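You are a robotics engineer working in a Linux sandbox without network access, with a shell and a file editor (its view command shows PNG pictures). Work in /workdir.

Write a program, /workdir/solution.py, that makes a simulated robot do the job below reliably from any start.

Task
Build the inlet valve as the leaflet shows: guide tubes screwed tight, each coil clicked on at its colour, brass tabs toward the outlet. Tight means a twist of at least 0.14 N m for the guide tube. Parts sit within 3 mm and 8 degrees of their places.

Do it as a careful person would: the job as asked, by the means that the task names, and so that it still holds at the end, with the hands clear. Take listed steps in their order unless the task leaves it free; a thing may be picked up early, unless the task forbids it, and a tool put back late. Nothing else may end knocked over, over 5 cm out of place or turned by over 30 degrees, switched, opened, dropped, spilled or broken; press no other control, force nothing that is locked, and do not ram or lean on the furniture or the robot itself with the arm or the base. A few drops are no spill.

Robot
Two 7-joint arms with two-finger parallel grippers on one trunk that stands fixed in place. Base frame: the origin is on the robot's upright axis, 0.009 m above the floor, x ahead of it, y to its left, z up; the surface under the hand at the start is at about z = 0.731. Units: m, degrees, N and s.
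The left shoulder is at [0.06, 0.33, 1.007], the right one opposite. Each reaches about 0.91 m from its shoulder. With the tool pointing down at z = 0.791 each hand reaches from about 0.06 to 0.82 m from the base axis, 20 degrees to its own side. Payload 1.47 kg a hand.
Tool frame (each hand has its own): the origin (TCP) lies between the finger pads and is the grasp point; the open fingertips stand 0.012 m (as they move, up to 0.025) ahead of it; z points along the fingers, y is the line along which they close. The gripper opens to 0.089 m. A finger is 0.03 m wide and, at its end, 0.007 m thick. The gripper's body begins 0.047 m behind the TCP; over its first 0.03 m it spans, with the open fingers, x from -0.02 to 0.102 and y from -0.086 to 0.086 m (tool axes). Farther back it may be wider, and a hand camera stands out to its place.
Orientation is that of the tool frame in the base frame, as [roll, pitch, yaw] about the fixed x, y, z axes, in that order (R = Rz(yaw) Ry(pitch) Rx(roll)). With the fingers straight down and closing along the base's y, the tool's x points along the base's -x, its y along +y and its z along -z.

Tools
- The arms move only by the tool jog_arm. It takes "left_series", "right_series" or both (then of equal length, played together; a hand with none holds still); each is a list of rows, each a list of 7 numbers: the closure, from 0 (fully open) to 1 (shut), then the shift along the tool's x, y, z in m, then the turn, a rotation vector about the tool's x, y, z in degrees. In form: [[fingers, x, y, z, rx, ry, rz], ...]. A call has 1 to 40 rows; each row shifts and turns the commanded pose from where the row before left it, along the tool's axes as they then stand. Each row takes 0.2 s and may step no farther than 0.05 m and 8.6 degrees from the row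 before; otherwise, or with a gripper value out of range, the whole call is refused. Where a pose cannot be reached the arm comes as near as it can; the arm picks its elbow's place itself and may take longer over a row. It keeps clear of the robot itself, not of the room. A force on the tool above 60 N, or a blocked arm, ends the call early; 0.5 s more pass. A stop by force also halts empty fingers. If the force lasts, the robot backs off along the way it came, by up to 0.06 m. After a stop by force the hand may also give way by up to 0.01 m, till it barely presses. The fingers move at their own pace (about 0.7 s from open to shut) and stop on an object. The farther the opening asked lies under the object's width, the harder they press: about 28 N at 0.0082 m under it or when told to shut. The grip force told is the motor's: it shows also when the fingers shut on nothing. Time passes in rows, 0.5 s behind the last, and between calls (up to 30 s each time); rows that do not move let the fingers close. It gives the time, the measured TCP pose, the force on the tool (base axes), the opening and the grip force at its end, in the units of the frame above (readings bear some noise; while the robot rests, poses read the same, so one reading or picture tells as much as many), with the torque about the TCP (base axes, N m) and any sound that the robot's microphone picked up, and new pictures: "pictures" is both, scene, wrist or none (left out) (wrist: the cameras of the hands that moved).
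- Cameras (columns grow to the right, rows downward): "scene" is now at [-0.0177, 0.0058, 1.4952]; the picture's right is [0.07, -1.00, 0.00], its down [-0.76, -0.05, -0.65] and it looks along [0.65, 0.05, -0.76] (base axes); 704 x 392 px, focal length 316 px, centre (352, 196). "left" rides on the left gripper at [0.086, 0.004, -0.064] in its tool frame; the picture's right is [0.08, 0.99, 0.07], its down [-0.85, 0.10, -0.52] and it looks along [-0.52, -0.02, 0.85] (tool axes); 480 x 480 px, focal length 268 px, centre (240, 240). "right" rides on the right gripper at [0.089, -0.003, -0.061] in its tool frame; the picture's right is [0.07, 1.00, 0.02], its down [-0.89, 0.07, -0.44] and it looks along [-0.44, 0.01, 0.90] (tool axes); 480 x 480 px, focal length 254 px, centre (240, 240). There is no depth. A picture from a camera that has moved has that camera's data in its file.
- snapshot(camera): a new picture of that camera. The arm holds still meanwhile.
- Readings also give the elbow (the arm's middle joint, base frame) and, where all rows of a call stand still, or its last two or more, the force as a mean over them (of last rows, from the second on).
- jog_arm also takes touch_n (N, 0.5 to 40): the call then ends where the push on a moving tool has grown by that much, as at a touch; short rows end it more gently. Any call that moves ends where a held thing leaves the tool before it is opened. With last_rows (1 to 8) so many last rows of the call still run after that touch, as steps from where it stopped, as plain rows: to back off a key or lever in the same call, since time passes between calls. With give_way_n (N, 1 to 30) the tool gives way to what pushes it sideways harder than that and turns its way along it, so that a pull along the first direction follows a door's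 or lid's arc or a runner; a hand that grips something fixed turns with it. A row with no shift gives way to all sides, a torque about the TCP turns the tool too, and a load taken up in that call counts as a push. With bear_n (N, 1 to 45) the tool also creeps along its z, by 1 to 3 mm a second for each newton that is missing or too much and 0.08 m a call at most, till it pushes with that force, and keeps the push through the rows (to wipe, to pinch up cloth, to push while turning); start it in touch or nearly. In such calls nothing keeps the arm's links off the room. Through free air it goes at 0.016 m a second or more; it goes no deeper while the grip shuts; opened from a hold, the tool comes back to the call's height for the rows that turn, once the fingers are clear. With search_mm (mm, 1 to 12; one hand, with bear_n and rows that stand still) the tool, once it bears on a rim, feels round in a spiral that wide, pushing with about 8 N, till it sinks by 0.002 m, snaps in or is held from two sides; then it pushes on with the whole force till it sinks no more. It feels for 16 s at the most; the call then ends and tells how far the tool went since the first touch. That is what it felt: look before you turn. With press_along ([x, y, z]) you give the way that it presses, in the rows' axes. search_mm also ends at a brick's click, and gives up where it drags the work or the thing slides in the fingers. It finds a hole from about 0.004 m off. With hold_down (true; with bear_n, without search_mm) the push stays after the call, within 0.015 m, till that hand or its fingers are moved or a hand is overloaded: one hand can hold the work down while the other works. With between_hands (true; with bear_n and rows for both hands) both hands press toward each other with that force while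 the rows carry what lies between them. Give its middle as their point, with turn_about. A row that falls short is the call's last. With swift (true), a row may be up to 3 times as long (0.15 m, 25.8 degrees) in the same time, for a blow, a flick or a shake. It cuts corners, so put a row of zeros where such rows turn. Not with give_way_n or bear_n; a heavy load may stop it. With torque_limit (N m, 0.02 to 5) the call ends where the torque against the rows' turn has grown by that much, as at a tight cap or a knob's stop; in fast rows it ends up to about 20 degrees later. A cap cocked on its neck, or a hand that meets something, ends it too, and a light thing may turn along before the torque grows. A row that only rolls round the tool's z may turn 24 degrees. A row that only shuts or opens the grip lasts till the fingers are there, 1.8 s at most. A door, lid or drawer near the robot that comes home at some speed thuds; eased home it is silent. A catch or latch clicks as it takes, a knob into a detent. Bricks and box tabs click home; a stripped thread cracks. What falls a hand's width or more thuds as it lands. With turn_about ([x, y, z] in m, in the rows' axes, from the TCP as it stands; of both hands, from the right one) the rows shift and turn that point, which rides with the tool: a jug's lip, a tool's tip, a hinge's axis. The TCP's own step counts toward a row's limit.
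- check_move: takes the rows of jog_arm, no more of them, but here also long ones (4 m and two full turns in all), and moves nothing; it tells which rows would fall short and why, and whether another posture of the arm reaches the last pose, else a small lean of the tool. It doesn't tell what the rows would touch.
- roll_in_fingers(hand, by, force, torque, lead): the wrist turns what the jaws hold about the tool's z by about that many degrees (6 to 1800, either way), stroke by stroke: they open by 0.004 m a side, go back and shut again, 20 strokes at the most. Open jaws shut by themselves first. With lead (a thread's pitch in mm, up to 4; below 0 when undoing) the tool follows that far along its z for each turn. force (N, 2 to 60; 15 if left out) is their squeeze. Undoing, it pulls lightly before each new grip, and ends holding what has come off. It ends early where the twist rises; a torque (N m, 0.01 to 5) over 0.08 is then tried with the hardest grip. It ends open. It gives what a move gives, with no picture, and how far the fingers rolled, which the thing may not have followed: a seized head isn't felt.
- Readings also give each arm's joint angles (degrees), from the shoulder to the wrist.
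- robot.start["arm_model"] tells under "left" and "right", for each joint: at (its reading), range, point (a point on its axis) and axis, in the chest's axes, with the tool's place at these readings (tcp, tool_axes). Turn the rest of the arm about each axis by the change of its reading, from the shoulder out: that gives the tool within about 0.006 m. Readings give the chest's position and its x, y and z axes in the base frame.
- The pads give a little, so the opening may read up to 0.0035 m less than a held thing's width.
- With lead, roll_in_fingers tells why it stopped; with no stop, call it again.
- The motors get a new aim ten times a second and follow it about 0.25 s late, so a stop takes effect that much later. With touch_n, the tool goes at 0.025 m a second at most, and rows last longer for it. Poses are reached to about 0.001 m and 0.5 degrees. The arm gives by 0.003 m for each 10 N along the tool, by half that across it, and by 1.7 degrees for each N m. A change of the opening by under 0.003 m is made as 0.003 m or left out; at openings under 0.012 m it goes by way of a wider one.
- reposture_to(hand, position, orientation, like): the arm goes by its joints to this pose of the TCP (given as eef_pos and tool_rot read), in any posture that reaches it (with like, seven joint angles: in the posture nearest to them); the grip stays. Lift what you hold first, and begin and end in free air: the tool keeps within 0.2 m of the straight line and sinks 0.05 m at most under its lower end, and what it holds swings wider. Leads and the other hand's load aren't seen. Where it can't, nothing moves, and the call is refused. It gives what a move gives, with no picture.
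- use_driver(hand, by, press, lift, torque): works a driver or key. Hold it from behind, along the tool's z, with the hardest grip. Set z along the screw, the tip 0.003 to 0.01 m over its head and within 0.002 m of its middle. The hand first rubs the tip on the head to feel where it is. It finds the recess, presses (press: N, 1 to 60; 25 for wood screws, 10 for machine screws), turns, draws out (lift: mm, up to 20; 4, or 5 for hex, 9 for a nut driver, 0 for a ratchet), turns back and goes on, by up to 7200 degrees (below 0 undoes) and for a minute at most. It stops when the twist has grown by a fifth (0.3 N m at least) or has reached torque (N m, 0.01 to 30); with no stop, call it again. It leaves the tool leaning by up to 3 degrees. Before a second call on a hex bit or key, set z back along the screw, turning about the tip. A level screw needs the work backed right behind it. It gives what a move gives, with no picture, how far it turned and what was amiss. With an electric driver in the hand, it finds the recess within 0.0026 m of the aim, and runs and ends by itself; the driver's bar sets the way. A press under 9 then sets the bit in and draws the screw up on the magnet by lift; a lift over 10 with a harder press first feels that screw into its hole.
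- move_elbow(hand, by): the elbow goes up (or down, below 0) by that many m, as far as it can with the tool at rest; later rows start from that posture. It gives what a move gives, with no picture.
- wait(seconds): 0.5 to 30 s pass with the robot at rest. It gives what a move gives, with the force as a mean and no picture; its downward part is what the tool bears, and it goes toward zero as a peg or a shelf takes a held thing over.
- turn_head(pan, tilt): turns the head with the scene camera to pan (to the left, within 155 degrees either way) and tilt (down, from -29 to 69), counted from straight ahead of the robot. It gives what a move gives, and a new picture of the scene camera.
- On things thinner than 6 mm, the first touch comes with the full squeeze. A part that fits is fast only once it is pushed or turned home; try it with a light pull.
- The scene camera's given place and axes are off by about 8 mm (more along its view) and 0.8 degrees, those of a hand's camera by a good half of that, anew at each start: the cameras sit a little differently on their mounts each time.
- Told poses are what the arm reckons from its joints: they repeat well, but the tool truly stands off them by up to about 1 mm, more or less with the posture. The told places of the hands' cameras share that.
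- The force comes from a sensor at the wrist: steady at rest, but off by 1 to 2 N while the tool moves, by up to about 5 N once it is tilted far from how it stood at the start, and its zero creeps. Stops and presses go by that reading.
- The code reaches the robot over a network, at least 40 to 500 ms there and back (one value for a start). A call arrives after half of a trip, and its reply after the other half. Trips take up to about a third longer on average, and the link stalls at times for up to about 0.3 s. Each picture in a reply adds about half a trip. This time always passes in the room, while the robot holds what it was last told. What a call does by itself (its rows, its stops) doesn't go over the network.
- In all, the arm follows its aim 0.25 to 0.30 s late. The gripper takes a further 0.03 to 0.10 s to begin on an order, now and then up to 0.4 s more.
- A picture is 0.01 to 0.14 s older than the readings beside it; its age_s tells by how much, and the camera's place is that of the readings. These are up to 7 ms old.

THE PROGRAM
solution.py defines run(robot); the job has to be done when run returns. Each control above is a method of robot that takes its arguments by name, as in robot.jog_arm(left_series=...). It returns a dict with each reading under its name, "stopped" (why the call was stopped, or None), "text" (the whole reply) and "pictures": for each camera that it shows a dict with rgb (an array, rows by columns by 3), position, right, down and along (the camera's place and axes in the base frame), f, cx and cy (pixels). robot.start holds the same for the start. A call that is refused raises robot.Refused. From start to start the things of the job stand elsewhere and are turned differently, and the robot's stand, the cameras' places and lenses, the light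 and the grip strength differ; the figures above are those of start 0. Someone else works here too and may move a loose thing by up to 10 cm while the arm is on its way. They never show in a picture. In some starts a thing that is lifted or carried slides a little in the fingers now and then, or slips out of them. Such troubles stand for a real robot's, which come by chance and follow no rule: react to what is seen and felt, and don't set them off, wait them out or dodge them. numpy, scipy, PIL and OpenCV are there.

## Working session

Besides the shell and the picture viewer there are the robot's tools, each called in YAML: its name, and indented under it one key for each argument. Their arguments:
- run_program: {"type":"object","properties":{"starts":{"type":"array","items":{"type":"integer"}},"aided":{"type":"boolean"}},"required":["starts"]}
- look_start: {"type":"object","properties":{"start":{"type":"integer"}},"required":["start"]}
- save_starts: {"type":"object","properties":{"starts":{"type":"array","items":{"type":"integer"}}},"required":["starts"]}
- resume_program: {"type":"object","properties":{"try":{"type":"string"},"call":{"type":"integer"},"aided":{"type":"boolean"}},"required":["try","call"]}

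Start 0 reads:
t: 0.0
left_eef_pos: [0.4202, 0.1939, 1.0083]
left_tool_rot: [180.0, -0.1, -179.9]
left_contact_force: [0.0, 0.0, 0.0]
left_torque: [0.0, 0.0, 0.0]
left_grip_width: 0.0889
left_grasp_force: 0.1
left_joint angles: [72.4, -25.7, -44.0, 127.3, -18.4, 72.7, -142.9]
left_elbow: [0.0671, 0.4299, 1.2869]
right_eef_pos: [0.4308, -0.1704, 1.012]
right_tool_rot: [-179.9, 0.0, -180.0]
right_contact_force: [0.0, 0.0, 0.0]
right_torque: [0.0, 0.0, 0.0]
right_grip_width: 0.0889
right_grasp_force: 0.1
right_joint angles: [66.4, -18.4, -38.1, 124.0, -12.0, 71.1, -146.4]
right_elbow: [0.068, -0.3922, 1.298]
chest position: [-0.0001, 0.0, 1.007]
chest axes: [[1.0, 0.0003, 0.0], [-0.0003, 1.0, 0.0], [0.0, 0.0, 1.0]]
head pan, tilt: [4.0, 49.2]
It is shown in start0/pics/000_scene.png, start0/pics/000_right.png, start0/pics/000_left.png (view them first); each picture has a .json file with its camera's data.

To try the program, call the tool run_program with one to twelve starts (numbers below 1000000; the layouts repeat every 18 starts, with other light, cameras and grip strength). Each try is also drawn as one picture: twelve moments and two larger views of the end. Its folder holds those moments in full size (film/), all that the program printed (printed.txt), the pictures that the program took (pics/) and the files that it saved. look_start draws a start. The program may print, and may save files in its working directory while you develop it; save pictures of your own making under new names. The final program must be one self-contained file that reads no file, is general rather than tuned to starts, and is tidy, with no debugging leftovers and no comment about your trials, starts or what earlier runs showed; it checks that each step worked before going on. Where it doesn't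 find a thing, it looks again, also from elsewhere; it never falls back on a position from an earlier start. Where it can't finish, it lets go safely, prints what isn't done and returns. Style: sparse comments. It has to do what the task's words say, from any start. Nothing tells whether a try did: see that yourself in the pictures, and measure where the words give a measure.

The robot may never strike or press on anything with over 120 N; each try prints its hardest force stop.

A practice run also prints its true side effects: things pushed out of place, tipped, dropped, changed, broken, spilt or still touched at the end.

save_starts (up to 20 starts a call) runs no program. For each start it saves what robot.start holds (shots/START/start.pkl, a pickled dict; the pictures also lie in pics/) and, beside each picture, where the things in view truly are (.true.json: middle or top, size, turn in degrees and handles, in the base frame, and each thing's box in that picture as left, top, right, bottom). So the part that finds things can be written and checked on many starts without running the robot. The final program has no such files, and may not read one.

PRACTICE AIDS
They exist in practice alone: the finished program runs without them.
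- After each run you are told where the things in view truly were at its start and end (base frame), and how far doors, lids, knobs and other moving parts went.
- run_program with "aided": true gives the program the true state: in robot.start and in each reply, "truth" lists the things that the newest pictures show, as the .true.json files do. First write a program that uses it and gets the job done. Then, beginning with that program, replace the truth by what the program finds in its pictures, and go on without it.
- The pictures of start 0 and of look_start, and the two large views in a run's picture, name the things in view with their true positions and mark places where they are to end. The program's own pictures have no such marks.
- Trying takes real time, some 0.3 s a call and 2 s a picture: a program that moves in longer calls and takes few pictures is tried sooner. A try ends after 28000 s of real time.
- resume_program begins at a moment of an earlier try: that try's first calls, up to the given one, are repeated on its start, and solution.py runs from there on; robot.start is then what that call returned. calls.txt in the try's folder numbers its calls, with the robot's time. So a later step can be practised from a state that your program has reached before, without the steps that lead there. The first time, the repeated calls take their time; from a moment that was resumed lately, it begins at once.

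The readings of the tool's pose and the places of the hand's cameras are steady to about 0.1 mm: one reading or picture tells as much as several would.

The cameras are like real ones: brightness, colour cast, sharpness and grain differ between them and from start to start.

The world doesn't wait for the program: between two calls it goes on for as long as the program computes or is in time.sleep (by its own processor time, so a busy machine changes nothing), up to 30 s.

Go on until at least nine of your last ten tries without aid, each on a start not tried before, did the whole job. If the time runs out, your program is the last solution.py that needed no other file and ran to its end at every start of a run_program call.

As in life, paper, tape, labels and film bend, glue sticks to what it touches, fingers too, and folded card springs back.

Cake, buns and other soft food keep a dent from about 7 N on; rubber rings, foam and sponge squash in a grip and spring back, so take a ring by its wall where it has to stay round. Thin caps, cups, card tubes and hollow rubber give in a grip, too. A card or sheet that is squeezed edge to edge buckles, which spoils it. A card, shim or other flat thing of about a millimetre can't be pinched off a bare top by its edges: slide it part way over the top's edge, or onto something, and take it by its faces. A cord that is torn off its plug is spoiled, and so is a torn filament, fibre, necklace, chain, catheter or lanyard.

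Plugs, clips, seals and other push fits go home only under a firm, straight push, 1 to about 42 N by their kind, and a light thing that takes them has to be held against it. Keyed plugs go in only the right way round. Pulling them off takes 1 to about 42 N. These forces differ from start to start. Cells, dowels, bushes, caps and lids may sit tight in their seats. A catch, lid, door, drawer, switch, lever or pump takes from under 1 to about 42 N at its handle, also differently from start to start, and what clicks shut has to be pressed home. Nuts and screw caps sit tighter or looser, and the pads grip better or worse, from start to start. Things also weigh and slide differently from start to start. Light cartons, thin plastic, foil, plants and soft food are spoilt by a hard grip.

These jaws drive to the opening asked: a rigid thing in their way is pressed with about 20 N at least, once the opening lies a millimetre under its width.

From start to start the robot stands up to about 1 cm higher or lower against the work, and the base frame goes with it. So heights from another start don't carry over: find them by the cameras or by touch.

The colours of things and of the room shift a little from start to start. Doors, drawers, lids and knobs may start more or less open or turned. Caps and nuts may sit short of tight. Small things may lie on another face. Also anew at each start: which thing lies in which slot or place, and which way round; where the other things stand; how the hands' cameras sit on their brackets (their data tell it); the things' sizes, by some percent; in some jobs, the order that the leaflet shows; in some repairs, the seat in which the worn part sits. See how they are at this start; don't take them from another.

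```bash
cd /workdir; ls -laR . | head -50; cat start0/pics/*.json; nproc; free -g; python3 -V; pip list 2>/dev/null | head -50
```

```text
.:
total 16
drwxr-xr-x  4 agent agent 4096 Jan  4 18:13 .
drwxr-xr-x 22 root  root  4096 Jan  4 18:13 ..
drwxr-xr-x  2 agent agent 4096 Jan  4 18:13 pics
drwxr-xr-x  3 agent agent 4096 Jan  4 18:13 start0

./pics:
total 8
drwxr-xr-x 2 agent agent 4096 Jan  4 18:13 .
drwxr-xr-x 4 agent agent 4096 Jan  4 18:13 ..

./start0:
total 12
drwxr-xr-x 3 agent agent 4096 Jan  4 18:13 .
drwxr-xr-x 4 agent agent 4096 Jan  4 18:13 ..
drwxr-xr-x 2 agent agent 4096 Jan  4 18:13 pics

./start0/pics:
total 1100
drwxr-xr-x 2 agent agent   4096 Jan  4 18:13 .
drwxr-xr-x 3 agent agent   4096 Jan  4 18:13 ..
-rw-r--r-- 1 agent agent    198 Jan  1  1970 000_left.json
-rw-r--r-- 1 agent agent 346778 Jan  1  1970 000_left.png
-rw-r--r-- 1 agent agent    199 Jan  1  1970 000_right.json
-rw-r--r-- 1 agent agent 352144 Jan  1  1970 000_right.png
-rw-r--r-- 1 agent agent    199 Jan  1  1970 000_scene.json
-rw-r--r-- 1 agent agent 401814 Jan  1  1970 000_scene.png
{"position": [0.3339, 0.1972, 1.0724], "right": [-0.0811, 0.9942, -0.0701], "down": [0.8513, 0.1057, 0.5138], "along": [0.5183, -0.018, -0.855], "f": 267.8, "cx": 240.0, "cy": 240.0, "age_s": 0.043}{"position": [0.3416, -0.1723, 1.0734], "right": [-0.0685, 0.9973, -0.0264], "down": [0.8947, 0.0731, 0.4405], "along": [0.4412, 0.0066, -0.8973], "f": 254.2, "cx": 240.0, "cy": 240.0, "age_s": 0.02}{"position": [-0.0177, 0.0058, 1.4952], "right": [0.0696, -0.9976, 0.0], "down": [-0.7556, -0.0527, -0.6529], "along": [0.6513, 0.0454, -0.7574], "f": 316.5, "cx": 352.0, "cy": 196.0, "age_s": 0.034}2
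               total        used        free      shared  buff/cache   available
Mem:               3           0           3           0           0           3
Swap:              0           0           0
Python 3.13.15
```

View /workdir/start0/pics/000_scene.png

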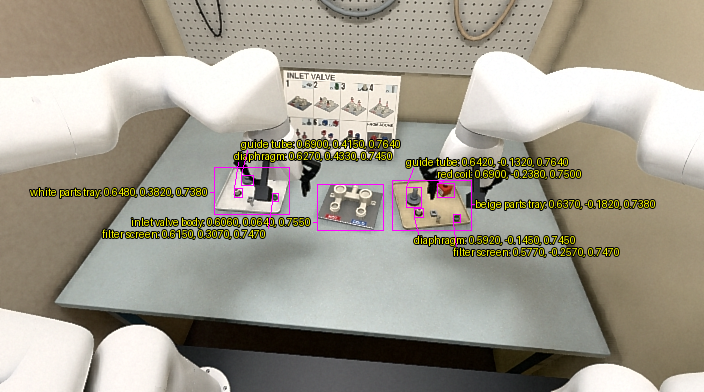

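View /workdir/start0/pics/000_right.png

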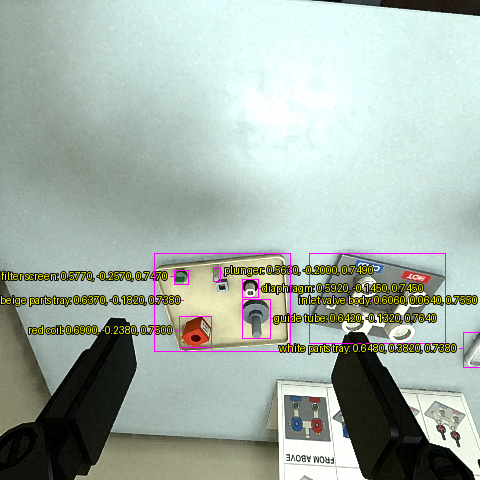

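View /workdir/start0/pics/000_left.png

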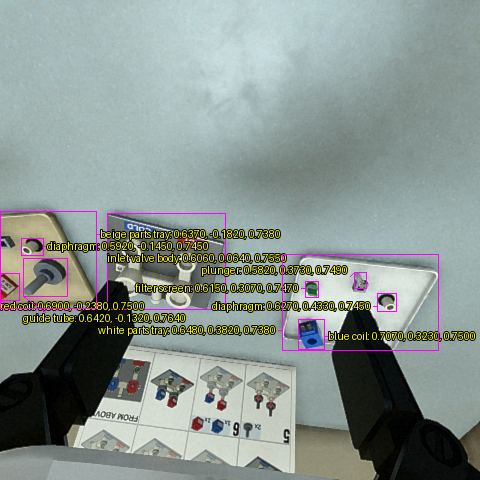

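save_starts:
  starts: [0,1,2,3,4,5,6,7,8,9,10,11,12,13,14,15,16,17]

```text
shots/0: start.pkl, pics/000_scene.true.json, pics/000_right.true.json, pics/000_left.true.json
shots/1: start.pkl, pics/000_scene.true.json, pics/000_right.true.json, pics/000_left.true.json
shots/2: start.pkl, pics/000_scene.true.json, pics/000_right.true.json, pics/000_left.true.json
shots/3: start.pkl, pics/000_scene.true.json, pics/000_right.true.json, pics/000_left.true.json
shots/4: start.pkl, pics/000_scene.true.json, pics/000_right.true.json, pics/000_left.true.json
shots/5: start.pkl, pics/000_scene.true.json, pics/000_right.true.json, pics/000_left.true.json
shots/6: start.pkl, pics/000_scene.true.json, pics/000_right.true.json, pics/000_left.true.json
shots/7: start.pkl, pics/000_scene.true.json, pics/000_right.true.json, pics/000_left.true.json
shots/8: start.pkl, pics/000_scene.true.json, pics/000_right.true.json, pics/000_left.true.json
shots/9: start.pkl, pics/000_scene.true.json, pics/000_right.true.json, pics/000_left.true.json
shots/10: start.pkl, pics/000_scene.true.json, pics/000_right.true.json, pics/000_left.true.json
shots/11: start.pkl, pics/000_scene.true.json, pics/000_right.true.json, pics/000_left.true.json
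shots/12: start.pkl, pics/000_scene.true.json, pics/000_right.true.json, pics/000_left.true.json
shots/13: start.pkl, pics/000_scene.true.json, pics/000_right.true.json, pics/000_left.true.json
shots/14: start.pkl, pics/000_scene.true.json, pics/000_right.true.json, pics/000_left.true.json
shots/15: start.pkl, pics/000_scene.true.json, pics/000_right.true.json, pics/000_left.true.json
shots/16: start.pkl, pics/000_scene.true.json, pics/000_right.true.json, pics/000_left.true.json
shots/17: start.pkl, pics/000_scene.true.json, pics/000_right.true.json, pics/000_left.true.json
```

```bash
cd /workdir; ls -R shots/0; cat shots/0/pics/*.true.json; python3 -c "
import pickle
d=pickle.load(open('shots/0/start.pkl','rb'))
for k,v in d.items():
    if k=='pictures':
        for c,p in v.items(): print(c,{a:(b if a!='rgb' else b.shape) for a,b in p.items()})
    else: print(k,repr(v))
import cv2,scipy,numpy; print(cv2.__version__,scipy.__version__,numpy.__version__)
"; python3 -c "import torch" ; python3 -c "import sklearn"; python3 -c "import matplotlib"; python3 -c "import numba"; which gcc g++
```

```text
shots/0:
pics
start.pkl

shots/0/pics:
000_left.json
000_left.png
000_left.true.json
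000_right.json
000_right.png
000_right.true.json
000_scene.json
000_scene.png
000_scene.true.json
{"time_s": 0.0, "things": [{"name": "inlet valve body", "centre": [0.606, 0.064, 0.755], "size": [0.176, 0.145, 0.049], "yaw": -100.0, "tilt": 0, "foot_top_z": [0.731, 0.779], "box": [107, 213, 225, 309]}, {"name": "diaphragm", "centre": [0.627, 0.433, 0.745], "size": [0.026, 0.026, 0.02], "yaw": -179.0, "tilt": 0, "foot_top_z": [0.735, 0.754], "box": [377, 293, 396, 311]}, {"name": "plunger", "centre": [0.582, 0.373, 0.749], "size": [0.009, 0.009, 0.029], "yaw": 21.0, "tilt": 0, "foot_top_z": [0.735, 0.764], "box": [354, 272, 366, 288]}, {"name": "filter screen", "centre": [0.615, 0.307, 0.747], "size": [0.02, 0.02, 0.025], "yaw": 84.0, "tilt": 0, "foot_top_z": [0.735, 0.76], "box": [305, 281, 318, 297]}, {"name": "diaphragm", "centre": [0.592, -0.145, 0.745], "size": [0.026, 0.026, 0.02], "yaw": -34.0, "tilt": 0, "foot_top_z": [0.735, 0.754], "box": [21, 238, 43, 255]}, {"name": "plunger", "centre": [0.563, -0.2, 0.749], "size": [0.009, 0.009, 0.029], "yaw": 34.0, "tilt": 0, "foot_top_z": [0.735, 0.764]}, {"name": "filter screen", "centre": [0.577, -0.257, 0.747], "size": [0.02, 0.02, 0.025], "yaw": 93.0, "tilt": 0, "foot_top_z": [0.735, 0.76]}, {"name": "guide tube", "centre": [0.69, 0.415, 0.764], "size": [0.048, 0.048, 0.058], "yaw": -147.0, "tilt": 0, "foot_top_z": [0.735, 0.793]}, {"name": "red coil", "centre": [0.69, -0.238, 0.75], "size": [0.033, 0.049, 0.031], "yaw": -148.0, "tilt": 0, "foot_top_z": [0.735, 0.766], "box": [0, 273, 19, 300]}, {"name": "guide tube", "centre": [0.642, -0.132, 0.764], "size": [0.048, 0.048, 0.058], "yaw": 168.0, "tilt": 0, "foot_top_z": [0.735, 0.793], "box": [23, 258, 67, 296]}, {"name": "blue coil", "centre": [0.707, 0.323, 0.75], "size":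 [0.033, 0.049, 0.031], "yaw": 119.0, "tilt": 0, "foot_top_z": [0.735, 0.766], "box": [298, 319, 324, 349]}, {"name": "beige parts tray", "centre": [0.637, -0.182, 0.738], "size": [0.207, 0.186, 0.014], "yaw": -79.0, "tilt": 0, "foot_top_z": [0.731, 0.745], "box": [0, 211, 96, 308]}, {"name": "white parts tray", "centre": [0.648, 0.382, 0.738], "size": [0.207, 0.186, 0.014], "yaw": -90.0, "tilt": 0, "foot_top_z": [0.731, 0.745], "box": [282, 254, 438, 350]}]}{"time_s": 0.0, "things": [{"name": "inlet valve body", "centre": [0.606, 0.064, 0.755], "size": [0.176, 0.145, 0.049], "yaw": -100.0, "tilt": 0, "foot_top_z": [0.731, 0.779], "box": [309, 253, 445, 343]}, {"name": "diaphragm", "centre": [0.627, 0.433, 0.745], "size": [0.026, 0.026, 0.02], "yaw": -179.0, "tilt": 0, "foot_top_z": [0.735, 0.754]}, {"name": "plunger", "centre": [0.582, 0.373, 0.749], "size": [0.009, 0.009, 0.029], "yaw": 21.0, "tilt": 0, "foot_top_z": [0.735, 0.764]}, {"name": "filter screen", "centre": [0.615, 0.307, 0.747], "size": [0.02, 0.02, 0.025], "yaw": 84.0, "tilt": 0, "foot_top_z": [0.735, 0.76]}, {"name": "diaphragm", "centre": [0.592, -0.145, 0.745], "size": [0.026, 0.026, 0.02], "yaw": -34.0, "tilt": 0, "foot_top_z": [0.735, 0.754], "box": [242, 279, 258, 297]}, {"name": "plunger", "centre": [0.563, -0.2, 0.749], "size": [0.009, 0.009, 0.029], "yaw": 34.0, "tilt": 0, "foot_top_z": [0.735, 0.764], "box": [213, 267, 220, 281]}, {"name": "filter screen", "centre": [0.577, -0.257, 0.747], "size": [0.02, 0.02, 0.025], "yaw": 93.0, "tilt": 0, "foot_top_z": [0.735, 0.76], "box": [174, 270, 188, 284]}, {"name": "guide tube", "centre": [0.69, 0.415, 0.764], "size": [0.048, 0.048, 0.058], "yaw": -147.0, "tilt": 0, "foot_top_z": [0.735, 0.793]}, {"name": "red coil", "centre": [0.69, -0.238, 0.75], "size":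 [0.033, 0.049, 0.031], "yaw": -148.0, "tilt": 0, "foot_top_z": [0.735, 0.766], "box": [179, 316, 211, 347]}, {"name": "guide tube", "centre": [0.642, -0.132, 0.764], "size": [0.048, 0.048, 0.058], "yaw": 168.0, "tilt": 0, "foot_top_z": [0.735, 0.793], "box": [242, 299, 270, 338]}, {"name": "blue coil", "centre": [0.707, 0.323, 0.75], "size": [0.033, 0.049, 0.031], "yaw": 119.0, "tilt": 0, "foot_top_z": [0.735, 0.766]}, {"name": "beige parts tray", "centre": [0.637, -0.182, 0.738], "size": [0.207, 0.186, 0.014], "yaw": -79.0, "tilt": 0, "foot_top_z": [0.731, 0.745], "box": [154, 253, 290, 351]}, {"name": "white parts tray", "centre": [0.648, 0.382, 0.738], "size": [0.207, 0.186, 0.014], "yaw": -90.0, "tilt": 0, "foot_top_z": [0.731, 0.745], "box": [463, 332, 480, 367]}]}{"time_s": 0.0, "things": [{"name": "inlet valve body", "centre": [0.606, 0.064, 0.755], "size": [0.176, 0.145, 0.049], "yaw": -100.0, "tilt": 0, "foot_top_z": [0.731, 0.779], "box": [317, 184, 383, 230]}, {"name": "diaphragm", "centre": [0.627, 0.433, 0.745], "size": [0.026, 0.026, 0.02], "yaw": -179.0, "tilt": 0, "foot_top_z": [0.735, 0.754], "box": [234, 188, 242, 197]}, {"name": "plunger", "centre": [0.582, 0.373, 0.749], "size": [0.009, 0.009, 0.029], "yaw": 21.0, "tilt": 0, "foot_top_z": [0.735, 0.764]}, {"name": "filter screen", "centre": [0.615, 0.307, 0.747], "size": [0.02, 0.02, 0.025], "yaw": 84.0, "tilt": 0, "foot_top_z": [0.735, 0.76], "box": [272, 193, 278, 201]}, {"name": "diaphragm", "centre": [0.592, -0.145, 0.745], "size": [0.026, 0.026, 0.02], "yaw": -34.0, "tilt": 0, "foot_top_z": [0.735, 0.754], "box": [414, 208, 423, 217]}, {"name": "plunger", "centre": [0.563, -0.2, 0.749], "size": [0.009, 0.009, 0.029], "yaw": 34.0, "tilt": 0, "foot_top_z": [0.735, 0.764]}, {"name": "filter screen",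 "centre": [0.577, -0.257, 0.747], "size": [0.02, 0.02, 0.025], "yaw": 93.0, "tilt": 0, "foot_top_z": [0.735, 0.76], "box": [453, 214, 460, 222]}, {"name": "guide tube", "centre": [0.69, 0.415, 0.764], "size": [0.048, 0.048, 0.058], "yaw": -147.0, "tilt": 0, "foot_top_z": [0.735, 0.793], "box": [241, 175, 253, 185]}, {"name": "red coil", "centre": [0.69, -0.238, 0.75], "size": [0.033, 0.049, 0.031], "yaw": -148.0, "tilt": 0, "foot_top_z": [0.735, 0.766], "box": [437, 183, 454, 197]}, {"name": "guide tube", "centre": [0.642, -0.132, 0.764], "size": [0.048, 0.048, 0.058], "yaw": 168.0, "tilt": 0, "foot_top_z": [0.735, 0.793], "box": [406, 187, 421, 207]}, {"name": "blue coil", "centre": [0.707, 0.323, 0.75], "size": [0.033, 0.049, 0.031], "yaw": 119.0, "tilt": 0, "foot_top_z": [0.735, 0.766]}, {"name": "beige parts tray", "centre": [0.637, -0.182, 0.738], "size": [0.207, 0.186, 0.014], "yaw": -79.0, "tilt": 0, "foot_top_z": [0.731, 0.745], "box": [392, 180, 471, 230]}, {"name": "white parts tray", "centre": [0.648, 0.382, 0.738], "size": [0.207, 0.186, 0.014], "yaw": -90.0, "tilt": 0, "foot_top_z": [0.731, 0.745], "box": [214, 167, 289, 214]}]}stopped None
text 't: 0.0\nleft_eef_pos: [0.4202, 0.1939, 1.0083]\nleft_tool_rot: [180.0, -0.1, -179.9]\nleft_contact_force: [0.0, 0.0, 0.0]\nleft_torque: [0.0, 0.0, 0.0]\nleft_grip_width: 0.0889\nleft_grasp_force: 0.1\nleft_joint angles: [72.4, -25.7, -44.0, 127.3, -18.4, 72.7, -142.9]\nleft_elbow: [0.0671, 0.4299, 1.2869]\nright_eef_pos: [0.4308, -0.1704, 1.012]\nright_tool_rot: [-179.9, 0.0, -180.0]\nright_contact_force: [0.0, 0.0, 0.0]\nright_torque: [0.0, 0.0, 0.0]\nright_grip_width: 0.0889\nright_grasp_force: 0.1\nright_joint angles: [66.4, -18.4, -38.1, 124.0, -12.0, 71.1, -146.4]\nright_elbow: [0.068, -0.3922, 1.298]\nchest position: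 [-0.0001, 0.0, 1.007]\nchest axes: [[1.0, 0.0003, 0.0], [-0.0003, 1.0, 0.0], [0.0, 0.0, 1.0]]\nhead pan, tilt: [4.0, 49.2]'
t 0.0
left_eef_pos [0.4202, 0.1939, 1.0083]
left_tool_rot [180.0, -0.1, -179.9]
left_contact_force [0.0, 0.0, 0.0]
left_torque [0.0, 0.0, 0.0]
left_grip_width 0.0889
left_grasp_force 0.1
left_joint angles [72.4, -25.7, -44.0, 127.3, -18.4, 72.7, -142.9]
left_elbow [0.0671, 0.4299, 1.2869]
right_eef_pos [0.4308, -0.1704, 1.012]
right_tool_rot [-179.9, 0.0, -180.0]
right_contact_force [0.0, 0.0, 0.0]
right_torque [0.0, 0.0, 0.0]
right_grip_width 0.0889
right_grasp_force 0.1
right_joint angles [66.4, -18.4, -38.1, 124.0, -12.0, 71.1, -146.4]
right_elbow [0.068, -0.3922, 1.298]
chest position [-0.0001, 0.0, 1.007]
chest axes [[1.0, 0.0003, 0.0], [-0.0003, 1.0, 0.0], [0.0, 0.0, 1.0]]
head pan, tilt [4.0, 49.2]
scene {'position': array([-0.0177,  0.0058,  1.4952]), 'right': array([ 0.0696, -0.9976,  0.    ]), 'down': array([-0.7556, -0.0527, -0.6529]), 'along': array([ 0.6513,  0.0454, -0.7574]), 'f': 316.5, 'cx': 352.0, 'cy': 196.0, 'age_s': 0.034, 'rgb': (392, 704, 3)}
right {'position': array([ 0.3416, -0.1723,  1.0734]), 'right': array([-0.0685,  0.9973, -0.0264]), 'down': array([0.8947, 0.0731, 0.4405]), 'along': array([ 0.4412,  0.0066, -0.8973]), 'f': 254.2, 'cx': 240.0, 'cy': 240.0, 'age_s': 0.02, 'rgb': (480, 480, 3)}
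left {'position': array([0.3339, 0.1972, 1.0724]), 'right': array([-0.0811,  0.9942, -0.0701]), 'down': array([0.8513, 0.1057, 0.5138]), 'along': array([ 0.5183, -0.018 , -0.855 ]), 'f': 267.8, 'cx': 240.0, 'cy': 240.0, 'age_s': 0.043, 'rgb': (480, 480, 3)}
arm_model {'left': {'at': [72.43, -25.7, -44.03, 127.34, -18.42, 72.69, -142.89], 'range': [[-175.0, 175.0], [-116.0, 118.0], [-175.0, 175.0], [-3.0, 181.0], [-175.0, 175.0], [-95.0, 178.0], [-175.0, 175.0]], 'point': [[0.06, 0.33, 0.0], [0.06, 0.33, 0.0], [0.0216, 0.4511, 0.264], [0.0667, 0.4297, 0.2804], [0.3599, 0.2391, 0.2483], [0.3599, 0.2391, 0.2483], [0.4204, 0.1934, 0.1512]], 'axis': [[0.0, 0.0, -1.0], [0.9533, 0.302, 0.0], [0.131, -0.4135, -0.901], [0.4963, 0.8141, -0.3015], [-0.7618, 0.5749, 0.2986], [0.6024, 0.7982, 0.0], [0.0009, -0.0007, 1.0]], 'slides': [False, False, False, False, False, False, False], 'tcp': [0.4203, 0.1935, 0.0014], 'tool_axes': [[-1.0, -0.0011, 0.0009], [-0.0011, 1.0, 0.0007], [-0.0009, 0.0007, -1.0]]}, 'right': {'at': [66.37, -18.44, -38.11, 123.99, -11.99, 71.15, -146.36], 'range': [[-175.0, 175.0], [-116.0, 118.0], [-175.0, 175.0], [-3.0, 181.0], [-175.0, 175.0], [-95.0, 178.0], [-175.0, 175.0]], 'point': [[0.06, -0.33, 0.0], [0.06, -0.33, 0.0], [0.0228, -0.4149, 0.2779], [0.0682, -0.392, 0.291], [0.3674, -0.2123, 0.2518], [0.3674, -0.2123, 0.2518], [0.4306, -0.1703, 0.1547]], 'axis': [[0.0, 0.0, 1.0], [-0.9162, 0.4008, 0.0], [-0.1268, -0.2899, 0.9486], [-0.4862, 0.8517, 0.1953], [0.7877, 0.5239, -0.3239], [-0.5542, 0.8324, -0.0013], [0.0, -0.0016, -1.0]], 'slides': [False, False, False, False, False, False, False], 'tcp': [0.4306, -0.1705, 0.0049], 'tool_axes': [[-1.0, -0.0002, 0.0], [-0.0002, 1.0, -0.0016], [0.0, -0.0016, -1.0]]}}
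4.12.0 1.16.1 2.3.5Traceback (most recent call last):
  File "<string>", line 1, in <module>
    import torch
ModuleNotFoundError: No module named 'torch'
Traceback (most recent call last):
  File "<string>", line 1, in <module>
    import sklearn
ModuleNotFoundError: No module named 'sklearn'
Traceback (most recent call last):
  File "<string>", line 1, in <module>
    import matplotlib
ModuleNotFoundError: No module named 'matplotlib'
Traceback (most recent call last):
  File "<string>", line 1, in <module>
    import numba
ModuleNotFoundError: No module named 'numba'
which: no gcc in (/usr/local/sbin:/usr/local/bin:/usr/sbin:/usr/bin:/sbin:/bin)
which: no g++ in (/usr/local/sbin:/usr/local/bin:/usr/sbin:/usr/bin:/sbin:/bin)
```

```bash
cd /workdir; cat > summ.py <<'E'
import json,pickle,glob
import numpy as np, cv2
for s in range(18):
    d=pickle.load(open(f'shots/{s}/start.pkl','rb'))
    print('---',s,d['left_eef_pos'],d['right_eef_pos'],d['head pan, tilt'], d['chest position'])
    t=json.load(open(f'shots/{s}/pics/000_scene.true.json'))
    for th in t['things']:
        print('  ',th['name'],th['centre'],th['size'],th['yaw'],th['tilt'],th['foot_top_z'])
ims=[cv2.imread(f'shots/{s}/pics/000_scene.png')[40:300,130:570] for s in range(18)]
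for k in range(2):
    cv2.imwrite(f'pics/m{k}.png',cv2.resize(np.vstack([np.hstack(ims[k*9+i*3:k*9+i*3+3]) for i in range(3)]),None,fx=1.4,fy=1.4,interpolation=cv2.INTER_CUBIC))
E
python3 summ.py | head -120
```

```text
--- 0 [0.4202, 0.1939, 1.0083] [0.4308, -0.1704, 1.012] [4.0, 49.2] [-0.0001, 0.0, 1.007]
   inlet valve body [0.606, 0.064, 0.755] [0.176, 0.145, 0.049] -100.0 0 [0.731, 0.779]
   diaphragm [0.627, 0.433, 0.745] [0.026, 0.026, 0.02] -179.0 0 [0.735, 0.754]
   plunger [0.582, 0.373, 0.749] [0.009, 0.009, 0.029] 21.0 0 [0.735, 0.764]
   filter screen [0.615, 0.307, 0.747] [0.02, 0.02, 0.025] 84.0 0 [0.735, 0.76]
   diaphragm [0.592, -0.145, 0.745] [0.026, 0.026, 0.02] -34.0 0 [0.735, 0.754]
   plunger [0.563, -0.2, 0.749] [0.009, 0.009, 0.029] 34.0 0 [0.735, 0.764]
   filter screen [0.577, -0.257, 0.747] [0.02, 0.02, 0.025] 93.0 0 [0.735, 0.76]
   guide tube [0.69, 0.415, 0.764] [0.048, 0.048, 0.058] -147.0 0 [0.735, 0.793]
   red coil [0.69, -0.238, 0.75] [0.033, 0.049, 0.031] -148.0 0 [0.735, 0.766]
   guide tube [0.642, -0.132, 0.764] [0.048, 0.048, 0.058] 168.0 0 [0.735, 0.793]
   blue coil [0.707, 0.323, 0.75] [0.033, 0.049, 0.031] 119.0 0 [0.735, 0.766]
   beige parts tray [0.637, -0.182, 0.738] [0.207, 0.186, 0.014] -79.0 0 [0.731, 0.745]
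   white parts tray [0.648, 0.382, 0.738] [0.207, 0.186, 0.014] -90.0 0 [0.731, 0.745]
--- 1 [0.3753, 0.1112, 1.0735] [0.4363, -0.3079, 1.0073] [-16.6, 40.7] [-0.0, 0.0, 1.007]
   inlet valve body [0.642, -0.012, 0.761] [0.174, 0.144, 0.048] -35.0 0 [0.737, 0.785]
   diaphragm [0.535, 0.324, 0.751] [0.026, 0.026, 0.019] -53.0 0 [0.741, 0.76]
   plunger [0.561, 0.227, 0.755] [0.009, 0.009, 0.029] -106.0 0 [0.741, 0.77]
   filter screen [0.562, 0.178, 0.753] [0.02, 0.02, 0.025] 147.0 0 [0.741, 0.765]
   diaphragm [0.597, -0.253, 0.751] [0.026, 0.026, 0.019] -115.0 0 [0.741, 0.76]
   plunger [0.627, -0.306, 0.755] [0.009, 0.009, 0.029] 171.0 0 [0.741, 0.77]
   filter screen [0.607, -0.377, 0.753] [0.02, 0.02, 0.025] 1.0 0 [0.741, 0.765]
   guide tube [0.648, 0.286, 0.77] [0.047, 0.047, 0.057] -101.0 0 [0.741, 0.798]
   red coil [0.703, -0.355, 0.756] [0.033, 0.048, 0.031] 102.0 0 [0.741, 0.772]
   guide tube [0.682, -0.265, 0.77] [0.047, 0.047, 0.057] -130.0 0 [0.741, 0.798]
   blue coil [0.627, 0.194, 0.756] [0.033, 0.048, 0.031] 121.0 0 [0.741, 0.772]
   beige parts tray [0.658, -0.306, 0.744] [0.205, 0.185, 0.014] -84.0 0 [0.737, 0.751]
   white parts tray [0.59, 0.246, 0.744] [0.205, 0.185, 0.014] -86.0 0 [0.737, 0.751]
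--- 2 [0.377, 0.106, 1.0738] [0.3649, -0.1418, 1.0884] [-1.3, 51.1] [-0.0001, 0.0, 1.0072]
   inlet valve body [0.611, -0.004, 0.762] [0.157, 0.129, 0.043] -75.0 0 [0.74, 0.784]
   diaphragm [0.527, 0.355, 0.753] [0.024, 0.024, 0.018] 122.0 0 [0.744, 0.762]
   plunger [0.525, 0.284, 0.757] [0.008, 0.008, 0.026] 107.0 0 [0.744, 0.77]
   filter screen [0.51, 0.247, 0.755] [0.018, 0.018, 0.022] -26.0 0 [0.744, 0.766]
   diaphragm [0.539, -0.204, 0.753] [0.024, 0.024, 0.018] 64.0 0 [0.744, 0.762]
   plunger [0.531, -0.264, 0.757] [0.008, 0.008, 0.026] -15.0 0 [0.744, 0.77]
   filter screen [0.541, -0.304, 0.755] [0.018, 0.018, 0.022] -47.0 0 [0.744, 0.766]
   guide tube [0.623, 0.331, 0.77] [0.043, 0.043, 0.052] 33.0 0 [0.744, 0.796]
   red coil [0.626, -0.283, 0.758] [0.03, 0.043, 0.028] -146.0 0 [0.744, 0.772]
   guide tube [0.597, -0.211, 0.77] [0.043, 0.043, 0.052] -78.0 0 [0.744, 0.796]
   blue coil [0.61, 0.241, 0.758] [0.03, 0.043, 0.028] -12.0 0 [0.744, 0.772]
   beige parts tray [0.576, -0.249, 0.747] [0.185, 0.166, 0.013] -96.0 0 [0.74, 0.753]
   white parts tray [0.582, 0.297, 0.747] [0.185, 0.166, 0.013] -94.0 0 [0.74, 0.753]
--- 3 [0.3886, 0.0506, 1.0581] [0.422, -0.3275, 1.0306] [-6.2, 46.0] [-0.0001, -0.0, 1.0068]
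   inlet valve body [0.682, -0.101, 0.764] [0.17, 0.14, 0.047] -96.0 0 [0.741, 0.788]
   diaphragm [0.668, 0.244, 0.754] [0.026, 0.026, 0.019] 121.0 0 [0.745, 0.764]
   plunger [0.638, 0.202, 0.759] [0.009, 0.009, 0.028] -70.0 0 [0.745, 0.773]
   filter screen [0.658, 0.127, 0.757] [0.019, 0.019, 0.024] 153.0 0 [0.745, 0.769]
   diaphragm [0.623, -0.329, 0.754] [0.026, 0.026, 0.019] -64.0 0 [0.745, 0.764]
   plunger [0.646, -0.419, 0.759] [0.009, 0.009, 0.028] 28.0 0 [0.745, 0.773]
   filter screen [0.666, -0.461, 0.757] [0.019, 0.019, 0.024] 172.0 0 [0.745, 0.769]
   guide tube [0.73, 0.253, 0.773] [0.046, 0.046, 0.056] 79.0 0 [0.745, 0.801]
   red coil [0.737, -0.398, 0.76] [0.032, 0.047, 0.03] -51.0 0 [0.745, 0.775]
   guide tube [0.667, -0.288, 0.773] [0.046, 0.046, 0.056] 56.0 0 [0.745, 0.801]
   blue coil [0.746, 0.171, 0.76] [0.032, 0.047, 0.03] -157.0 0 [0.745, 0.775]
   beige parts tray [0.678, -0.368, 0.748] [0.2, 0.18, 0.014] -49.0 0 [0.741, 0.755]
--- 4 [0.3765, 0.5753, 1.046] [0.4366, -0.2662, 1.0307] [3.7, 47.2] [-0.0001, 0.0001, 1.007]
   inlet valve body [0.687, -0.02, 0.758] [0.175, 0.144, 0.048] -105.0 0 [0.734, 0.782]
   diaphragm [0.696, 0.389, 0.748] [0.026, 0.026, 0.02] 101.0 0 [0.738, 0.757]
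   filter screen [0.648, 0.239, 0.75] [0.02, 0.02, 0.025] 136.0 0 [0.738, 0.762]
   diaphragm [0.663, -0.244, 0.748] [0.026, 0.026, 0.02] 160.0 0 [0.738, 0.757]
   plunger [0.654, -0.316, 0.752] [0.009, 0.009, 0.029] 126.0 0 [0.738, 0.767]
   filter screen [0.665, -0.357, 0.75] [0.02, 0.02, 0.025] -157.0 0 [0.738, 0.762]
   guide tube [0.78, 0.343, 0.767] [0.047, 0.047, 0.058] 138.0 0 [0.738, 0.795]
   red coil [0.728, -0.349, 0.753] [0.033, 0.048, 0.031] -43.0 0 [0.738, 0.769]
   guide tube [0.749, -0.256, 0.767] [0.047, 0.047, 0.058] -140.0 0 [0.738, 0.795]
   blue coil [0.717, 0.252, 0.753] [0.033, 0.048, 0.031] 55.0 0 [0.738, 0.769]
   beige parts tray [0.7, -0.317, 0.741] [0.206, 0.185, 0.014] -91.0 0 [0.734, 0.748]
--- 5 [0.3696, 0.584, 1.022] [0.4525, -0.2799, 0.9949] [-2.3, 49.3] [-0.0, 0.0002, 1.0069]
   inlet valve body [0.636, 0.025, 0.758] [0.174, 0.143, 0.048] -107.0 0 [0.734, 0.782]
   diaphragm [0.603, 0.295, 0.748] [0.026, 0.026, 0.019] 166.0 0 [0.738, 0.757]
   plunger [0.581, 0.272, 0.752] [0.009, 0.009, 0.029] -164.0 0 [0.738, 0.767]
   filter screen [0.578, 0.21, 0.75] [0.02, 0.02, 0.025] -25.0 0 [0.738, 0.762]
   diaphragm [0.587, -0.186, 0.748] [0.026, 0.026, 0.019] -33.0 0 [0.738, 0.757]
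   plunger [0.58, -0.234, 0.752] [0.009, 0.009, 0.029] -50.0 0 [0.738, 0.767]
   filter screen [0.604, -0.299, 0.75] [0.02, 0.02, 0.025] 91.0 0 [0.738, 0.762]
   guide tube [0.677, 0.283, 0.767] [0.047, 0.047, 0.057] 118.0 0 [0.738, 0.795]
   red coil [0.675, 0.195, 0.753] [0.033, 0.048, 0.031] 62.0 0 [0.738, 0.769]
   guide tube [0.663, -0.173, 0.767] [0.047, 0.047, 0.057] -121.0 0 [0.738, 0.795]
   blue coil [0.658, -0.299, 0.753] [0.033, 0.048, 0.031] 29.0 0 [0.738, 0.769]
   beige parts tray [0.63, -0.25, 0.741] [0.205, 0.184, 0.014] -86.0 0 [0.734, 0.748]
--- 6 [0.45, 0.251, 1.0018] [0.4478, -0.1185, 0.9996] [10.4, 51.2] [0.0, -0.0, 1.007]
   inlet valve body [0.628, 0.124, 0.757] [0.17, 0.14, 0.047] -81.0 0 [0.733, 0.78]
   diaphragm [0.574, 0.463, 0.747] [0.026, 0.026, 0.019] 2.0 0 [0.737, 0.756]
   plunger [0.549, 0.396, 0.751] [0.009, 0.009, 0.028] 68.0 0 [0.737, 0.765]
   filter screen [0.552, 0.351, 0.749] [0.019, 0.019, 0.024] 80.0 0 [0.737, 0.761]
   diaphragm [0.62, -0.096, 0.747] [0.026, 0.026, 0.019] -174.0 0 [0.737, 0.756]
   plunger [0.555, -0.156, 0.751] [0.009, 0.009, 0.028] -174.0 0 [0.737, 0.765]
   filter screen [0.528, -0.23, 0.749] [0.019, 0.019, 0.024] 96.0 0 [0.737, 0.761]
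   guide tube [0.672, 0.451, 0.765] [0.046, 0.046, 0.056] 98.0 0 [0.737, 0.793]
   red coil [0.63, 0.339, 0.752] [0.032, 0.047, 0.03] -172.0 0 [0.737, 0.767]
   guide tube [0.671, -0.183, 0.765] [0.046, 0.046, 0.056] 163.0 0 [0.737, 0.793]
   blue coil [0.624, -0.258, 0.752] [0.032, 0.047, 0.03] -1.0 0 [0.737, 0.767]
   beige parts tray [0.617, -0.186, 0.74] [0.2, 0.18, 0.014] -122.0 0 [0.733, 0.747]
   white parts tray [0.619, 0.399, 0.74] [0.2, 0.18, 0.014] -100.0 0 [0.733, 0.747]
--- 7 [0.3832, 0.0803, 1.0832] [0.496, -0.3407, 0.9839] [-8.4, 49.8] [-0.0001, 0.0, 1.0072]
   inlet valve body [0.638, -0.129, 0.755] [0.171, 0.141, 0.047] -65.0 0 [0.731, 0.779]
   diaphragm [0.563, 0.218, 0.745] [0.026, 0.026, 0.019] -17.0 0 [0.736, 0.755]
   plunger [0.566, 0.164, 0.75] [0.009, 0.009, 0.028] 164.0 0 [0.736, 0.764]
   filter screen [0.592, 0.117, 0.748] [0.019, 0.019, 0.024] 132.0 0 [0.736, 0.76]
   diaphragm [0.534, -0.302, 0.745] [0.026, 0.026, 0.019] 31.0 0 [0.736, 0.755]
   plunger [0.527, -0.372, 0.75] [0.009, 0.009, 0.028] 134.0 0 [0.736, 0.764]
   filter screen [0.523, -0.398, 0.748] [0.019, 0.019, 0.024] -130.0 0 [0.736, 0.76]
   guide tube [0.647, 0.198, 0.764] [0.046, 0.046, 0.056] 155.0 0 [0.736, 0.792]
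   red coil [0.641, -0.395, 0.751] [0.032, 0.047, 0.03] 140.0 0 [0.736, 0.766]
   guide tube [0.642, -0.322, 0.764] [0.046, 0.046, 0.056] 62.0 0 [0.736, 0.792]
   blue coil [0.672, 0.103, 0.751] [0.032, 0.047, 0.03] -64.0 0 [0.736, 0.766]
   beige parts tray [0.588, -0.352, 0.739] [0.201, 0.181, 0.014] -97.0 0 [0.731, 0.746]
   white parts tray [0.627, 0.165, 0.739] [0.201, 0.181, 0.014] -87.0 0 [0.731, 0.746]
--- 8 [0.4286, 0.1753, 1.0717] [0.446, -0.1254, 1.0082] [8.1, 49.7] [0.0001, -0.0001, 1.007]
   inlet valve body [0.614, 0.133, 0.763] [0.18, 0.148, 0.05] -108.0 0 [0.738, 0.788]
   diaphragm [0.478, 0.423, 0.753] [0.027, 0.027, 0.02] -61.0 0 [0.743, 0.763]
   plunger [0.528, 0.344, 0.757] [0.01, 0.01, 0.03] 169.0 0 [0.743, 0.772]
   filter screen [0.527, 0.316, 0.755] [0.02, 0.02, 0.025] 133.0 0 [0.743, 0.768]
   diaphragm [0.602, -0.14, 0.753] [0.027, 0.027, 0.02] -12.0 0 [0.743, 0.763]
   plunger [0.563, -0.193, 0.757] [0.01, 0.01, 0.03] 101.0 0 [0.743, 0.772]
   filter screen [0.523, -0.229, 0.755] [0.02, 0.02, 0.025] 63.0 0 [0.743, 0.768]
   guide tube [0.585, 0.447, 0.772] [0.049, 0.049, 0.059] -111.0 0 [0.743, 0.802]
   red coil [0.63, 0.375, 0.758] [0.034, 0.05, 0.032] 131.0 0 [0.743, 0.774]
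   guide tube [0.674, -0.208, 0.772] [0.049, 0.049, 0.059] 124.0 0 [0.743, 0.802]
   blue coil [0.63, -0.262, 0.758] [0.034, 0.05, 0.032] 111.0 0 [0.743, 0.774]Exception ignored on flushing sys.stdout:
BrokenPipeError: [Errno 32] Broken pipe
```

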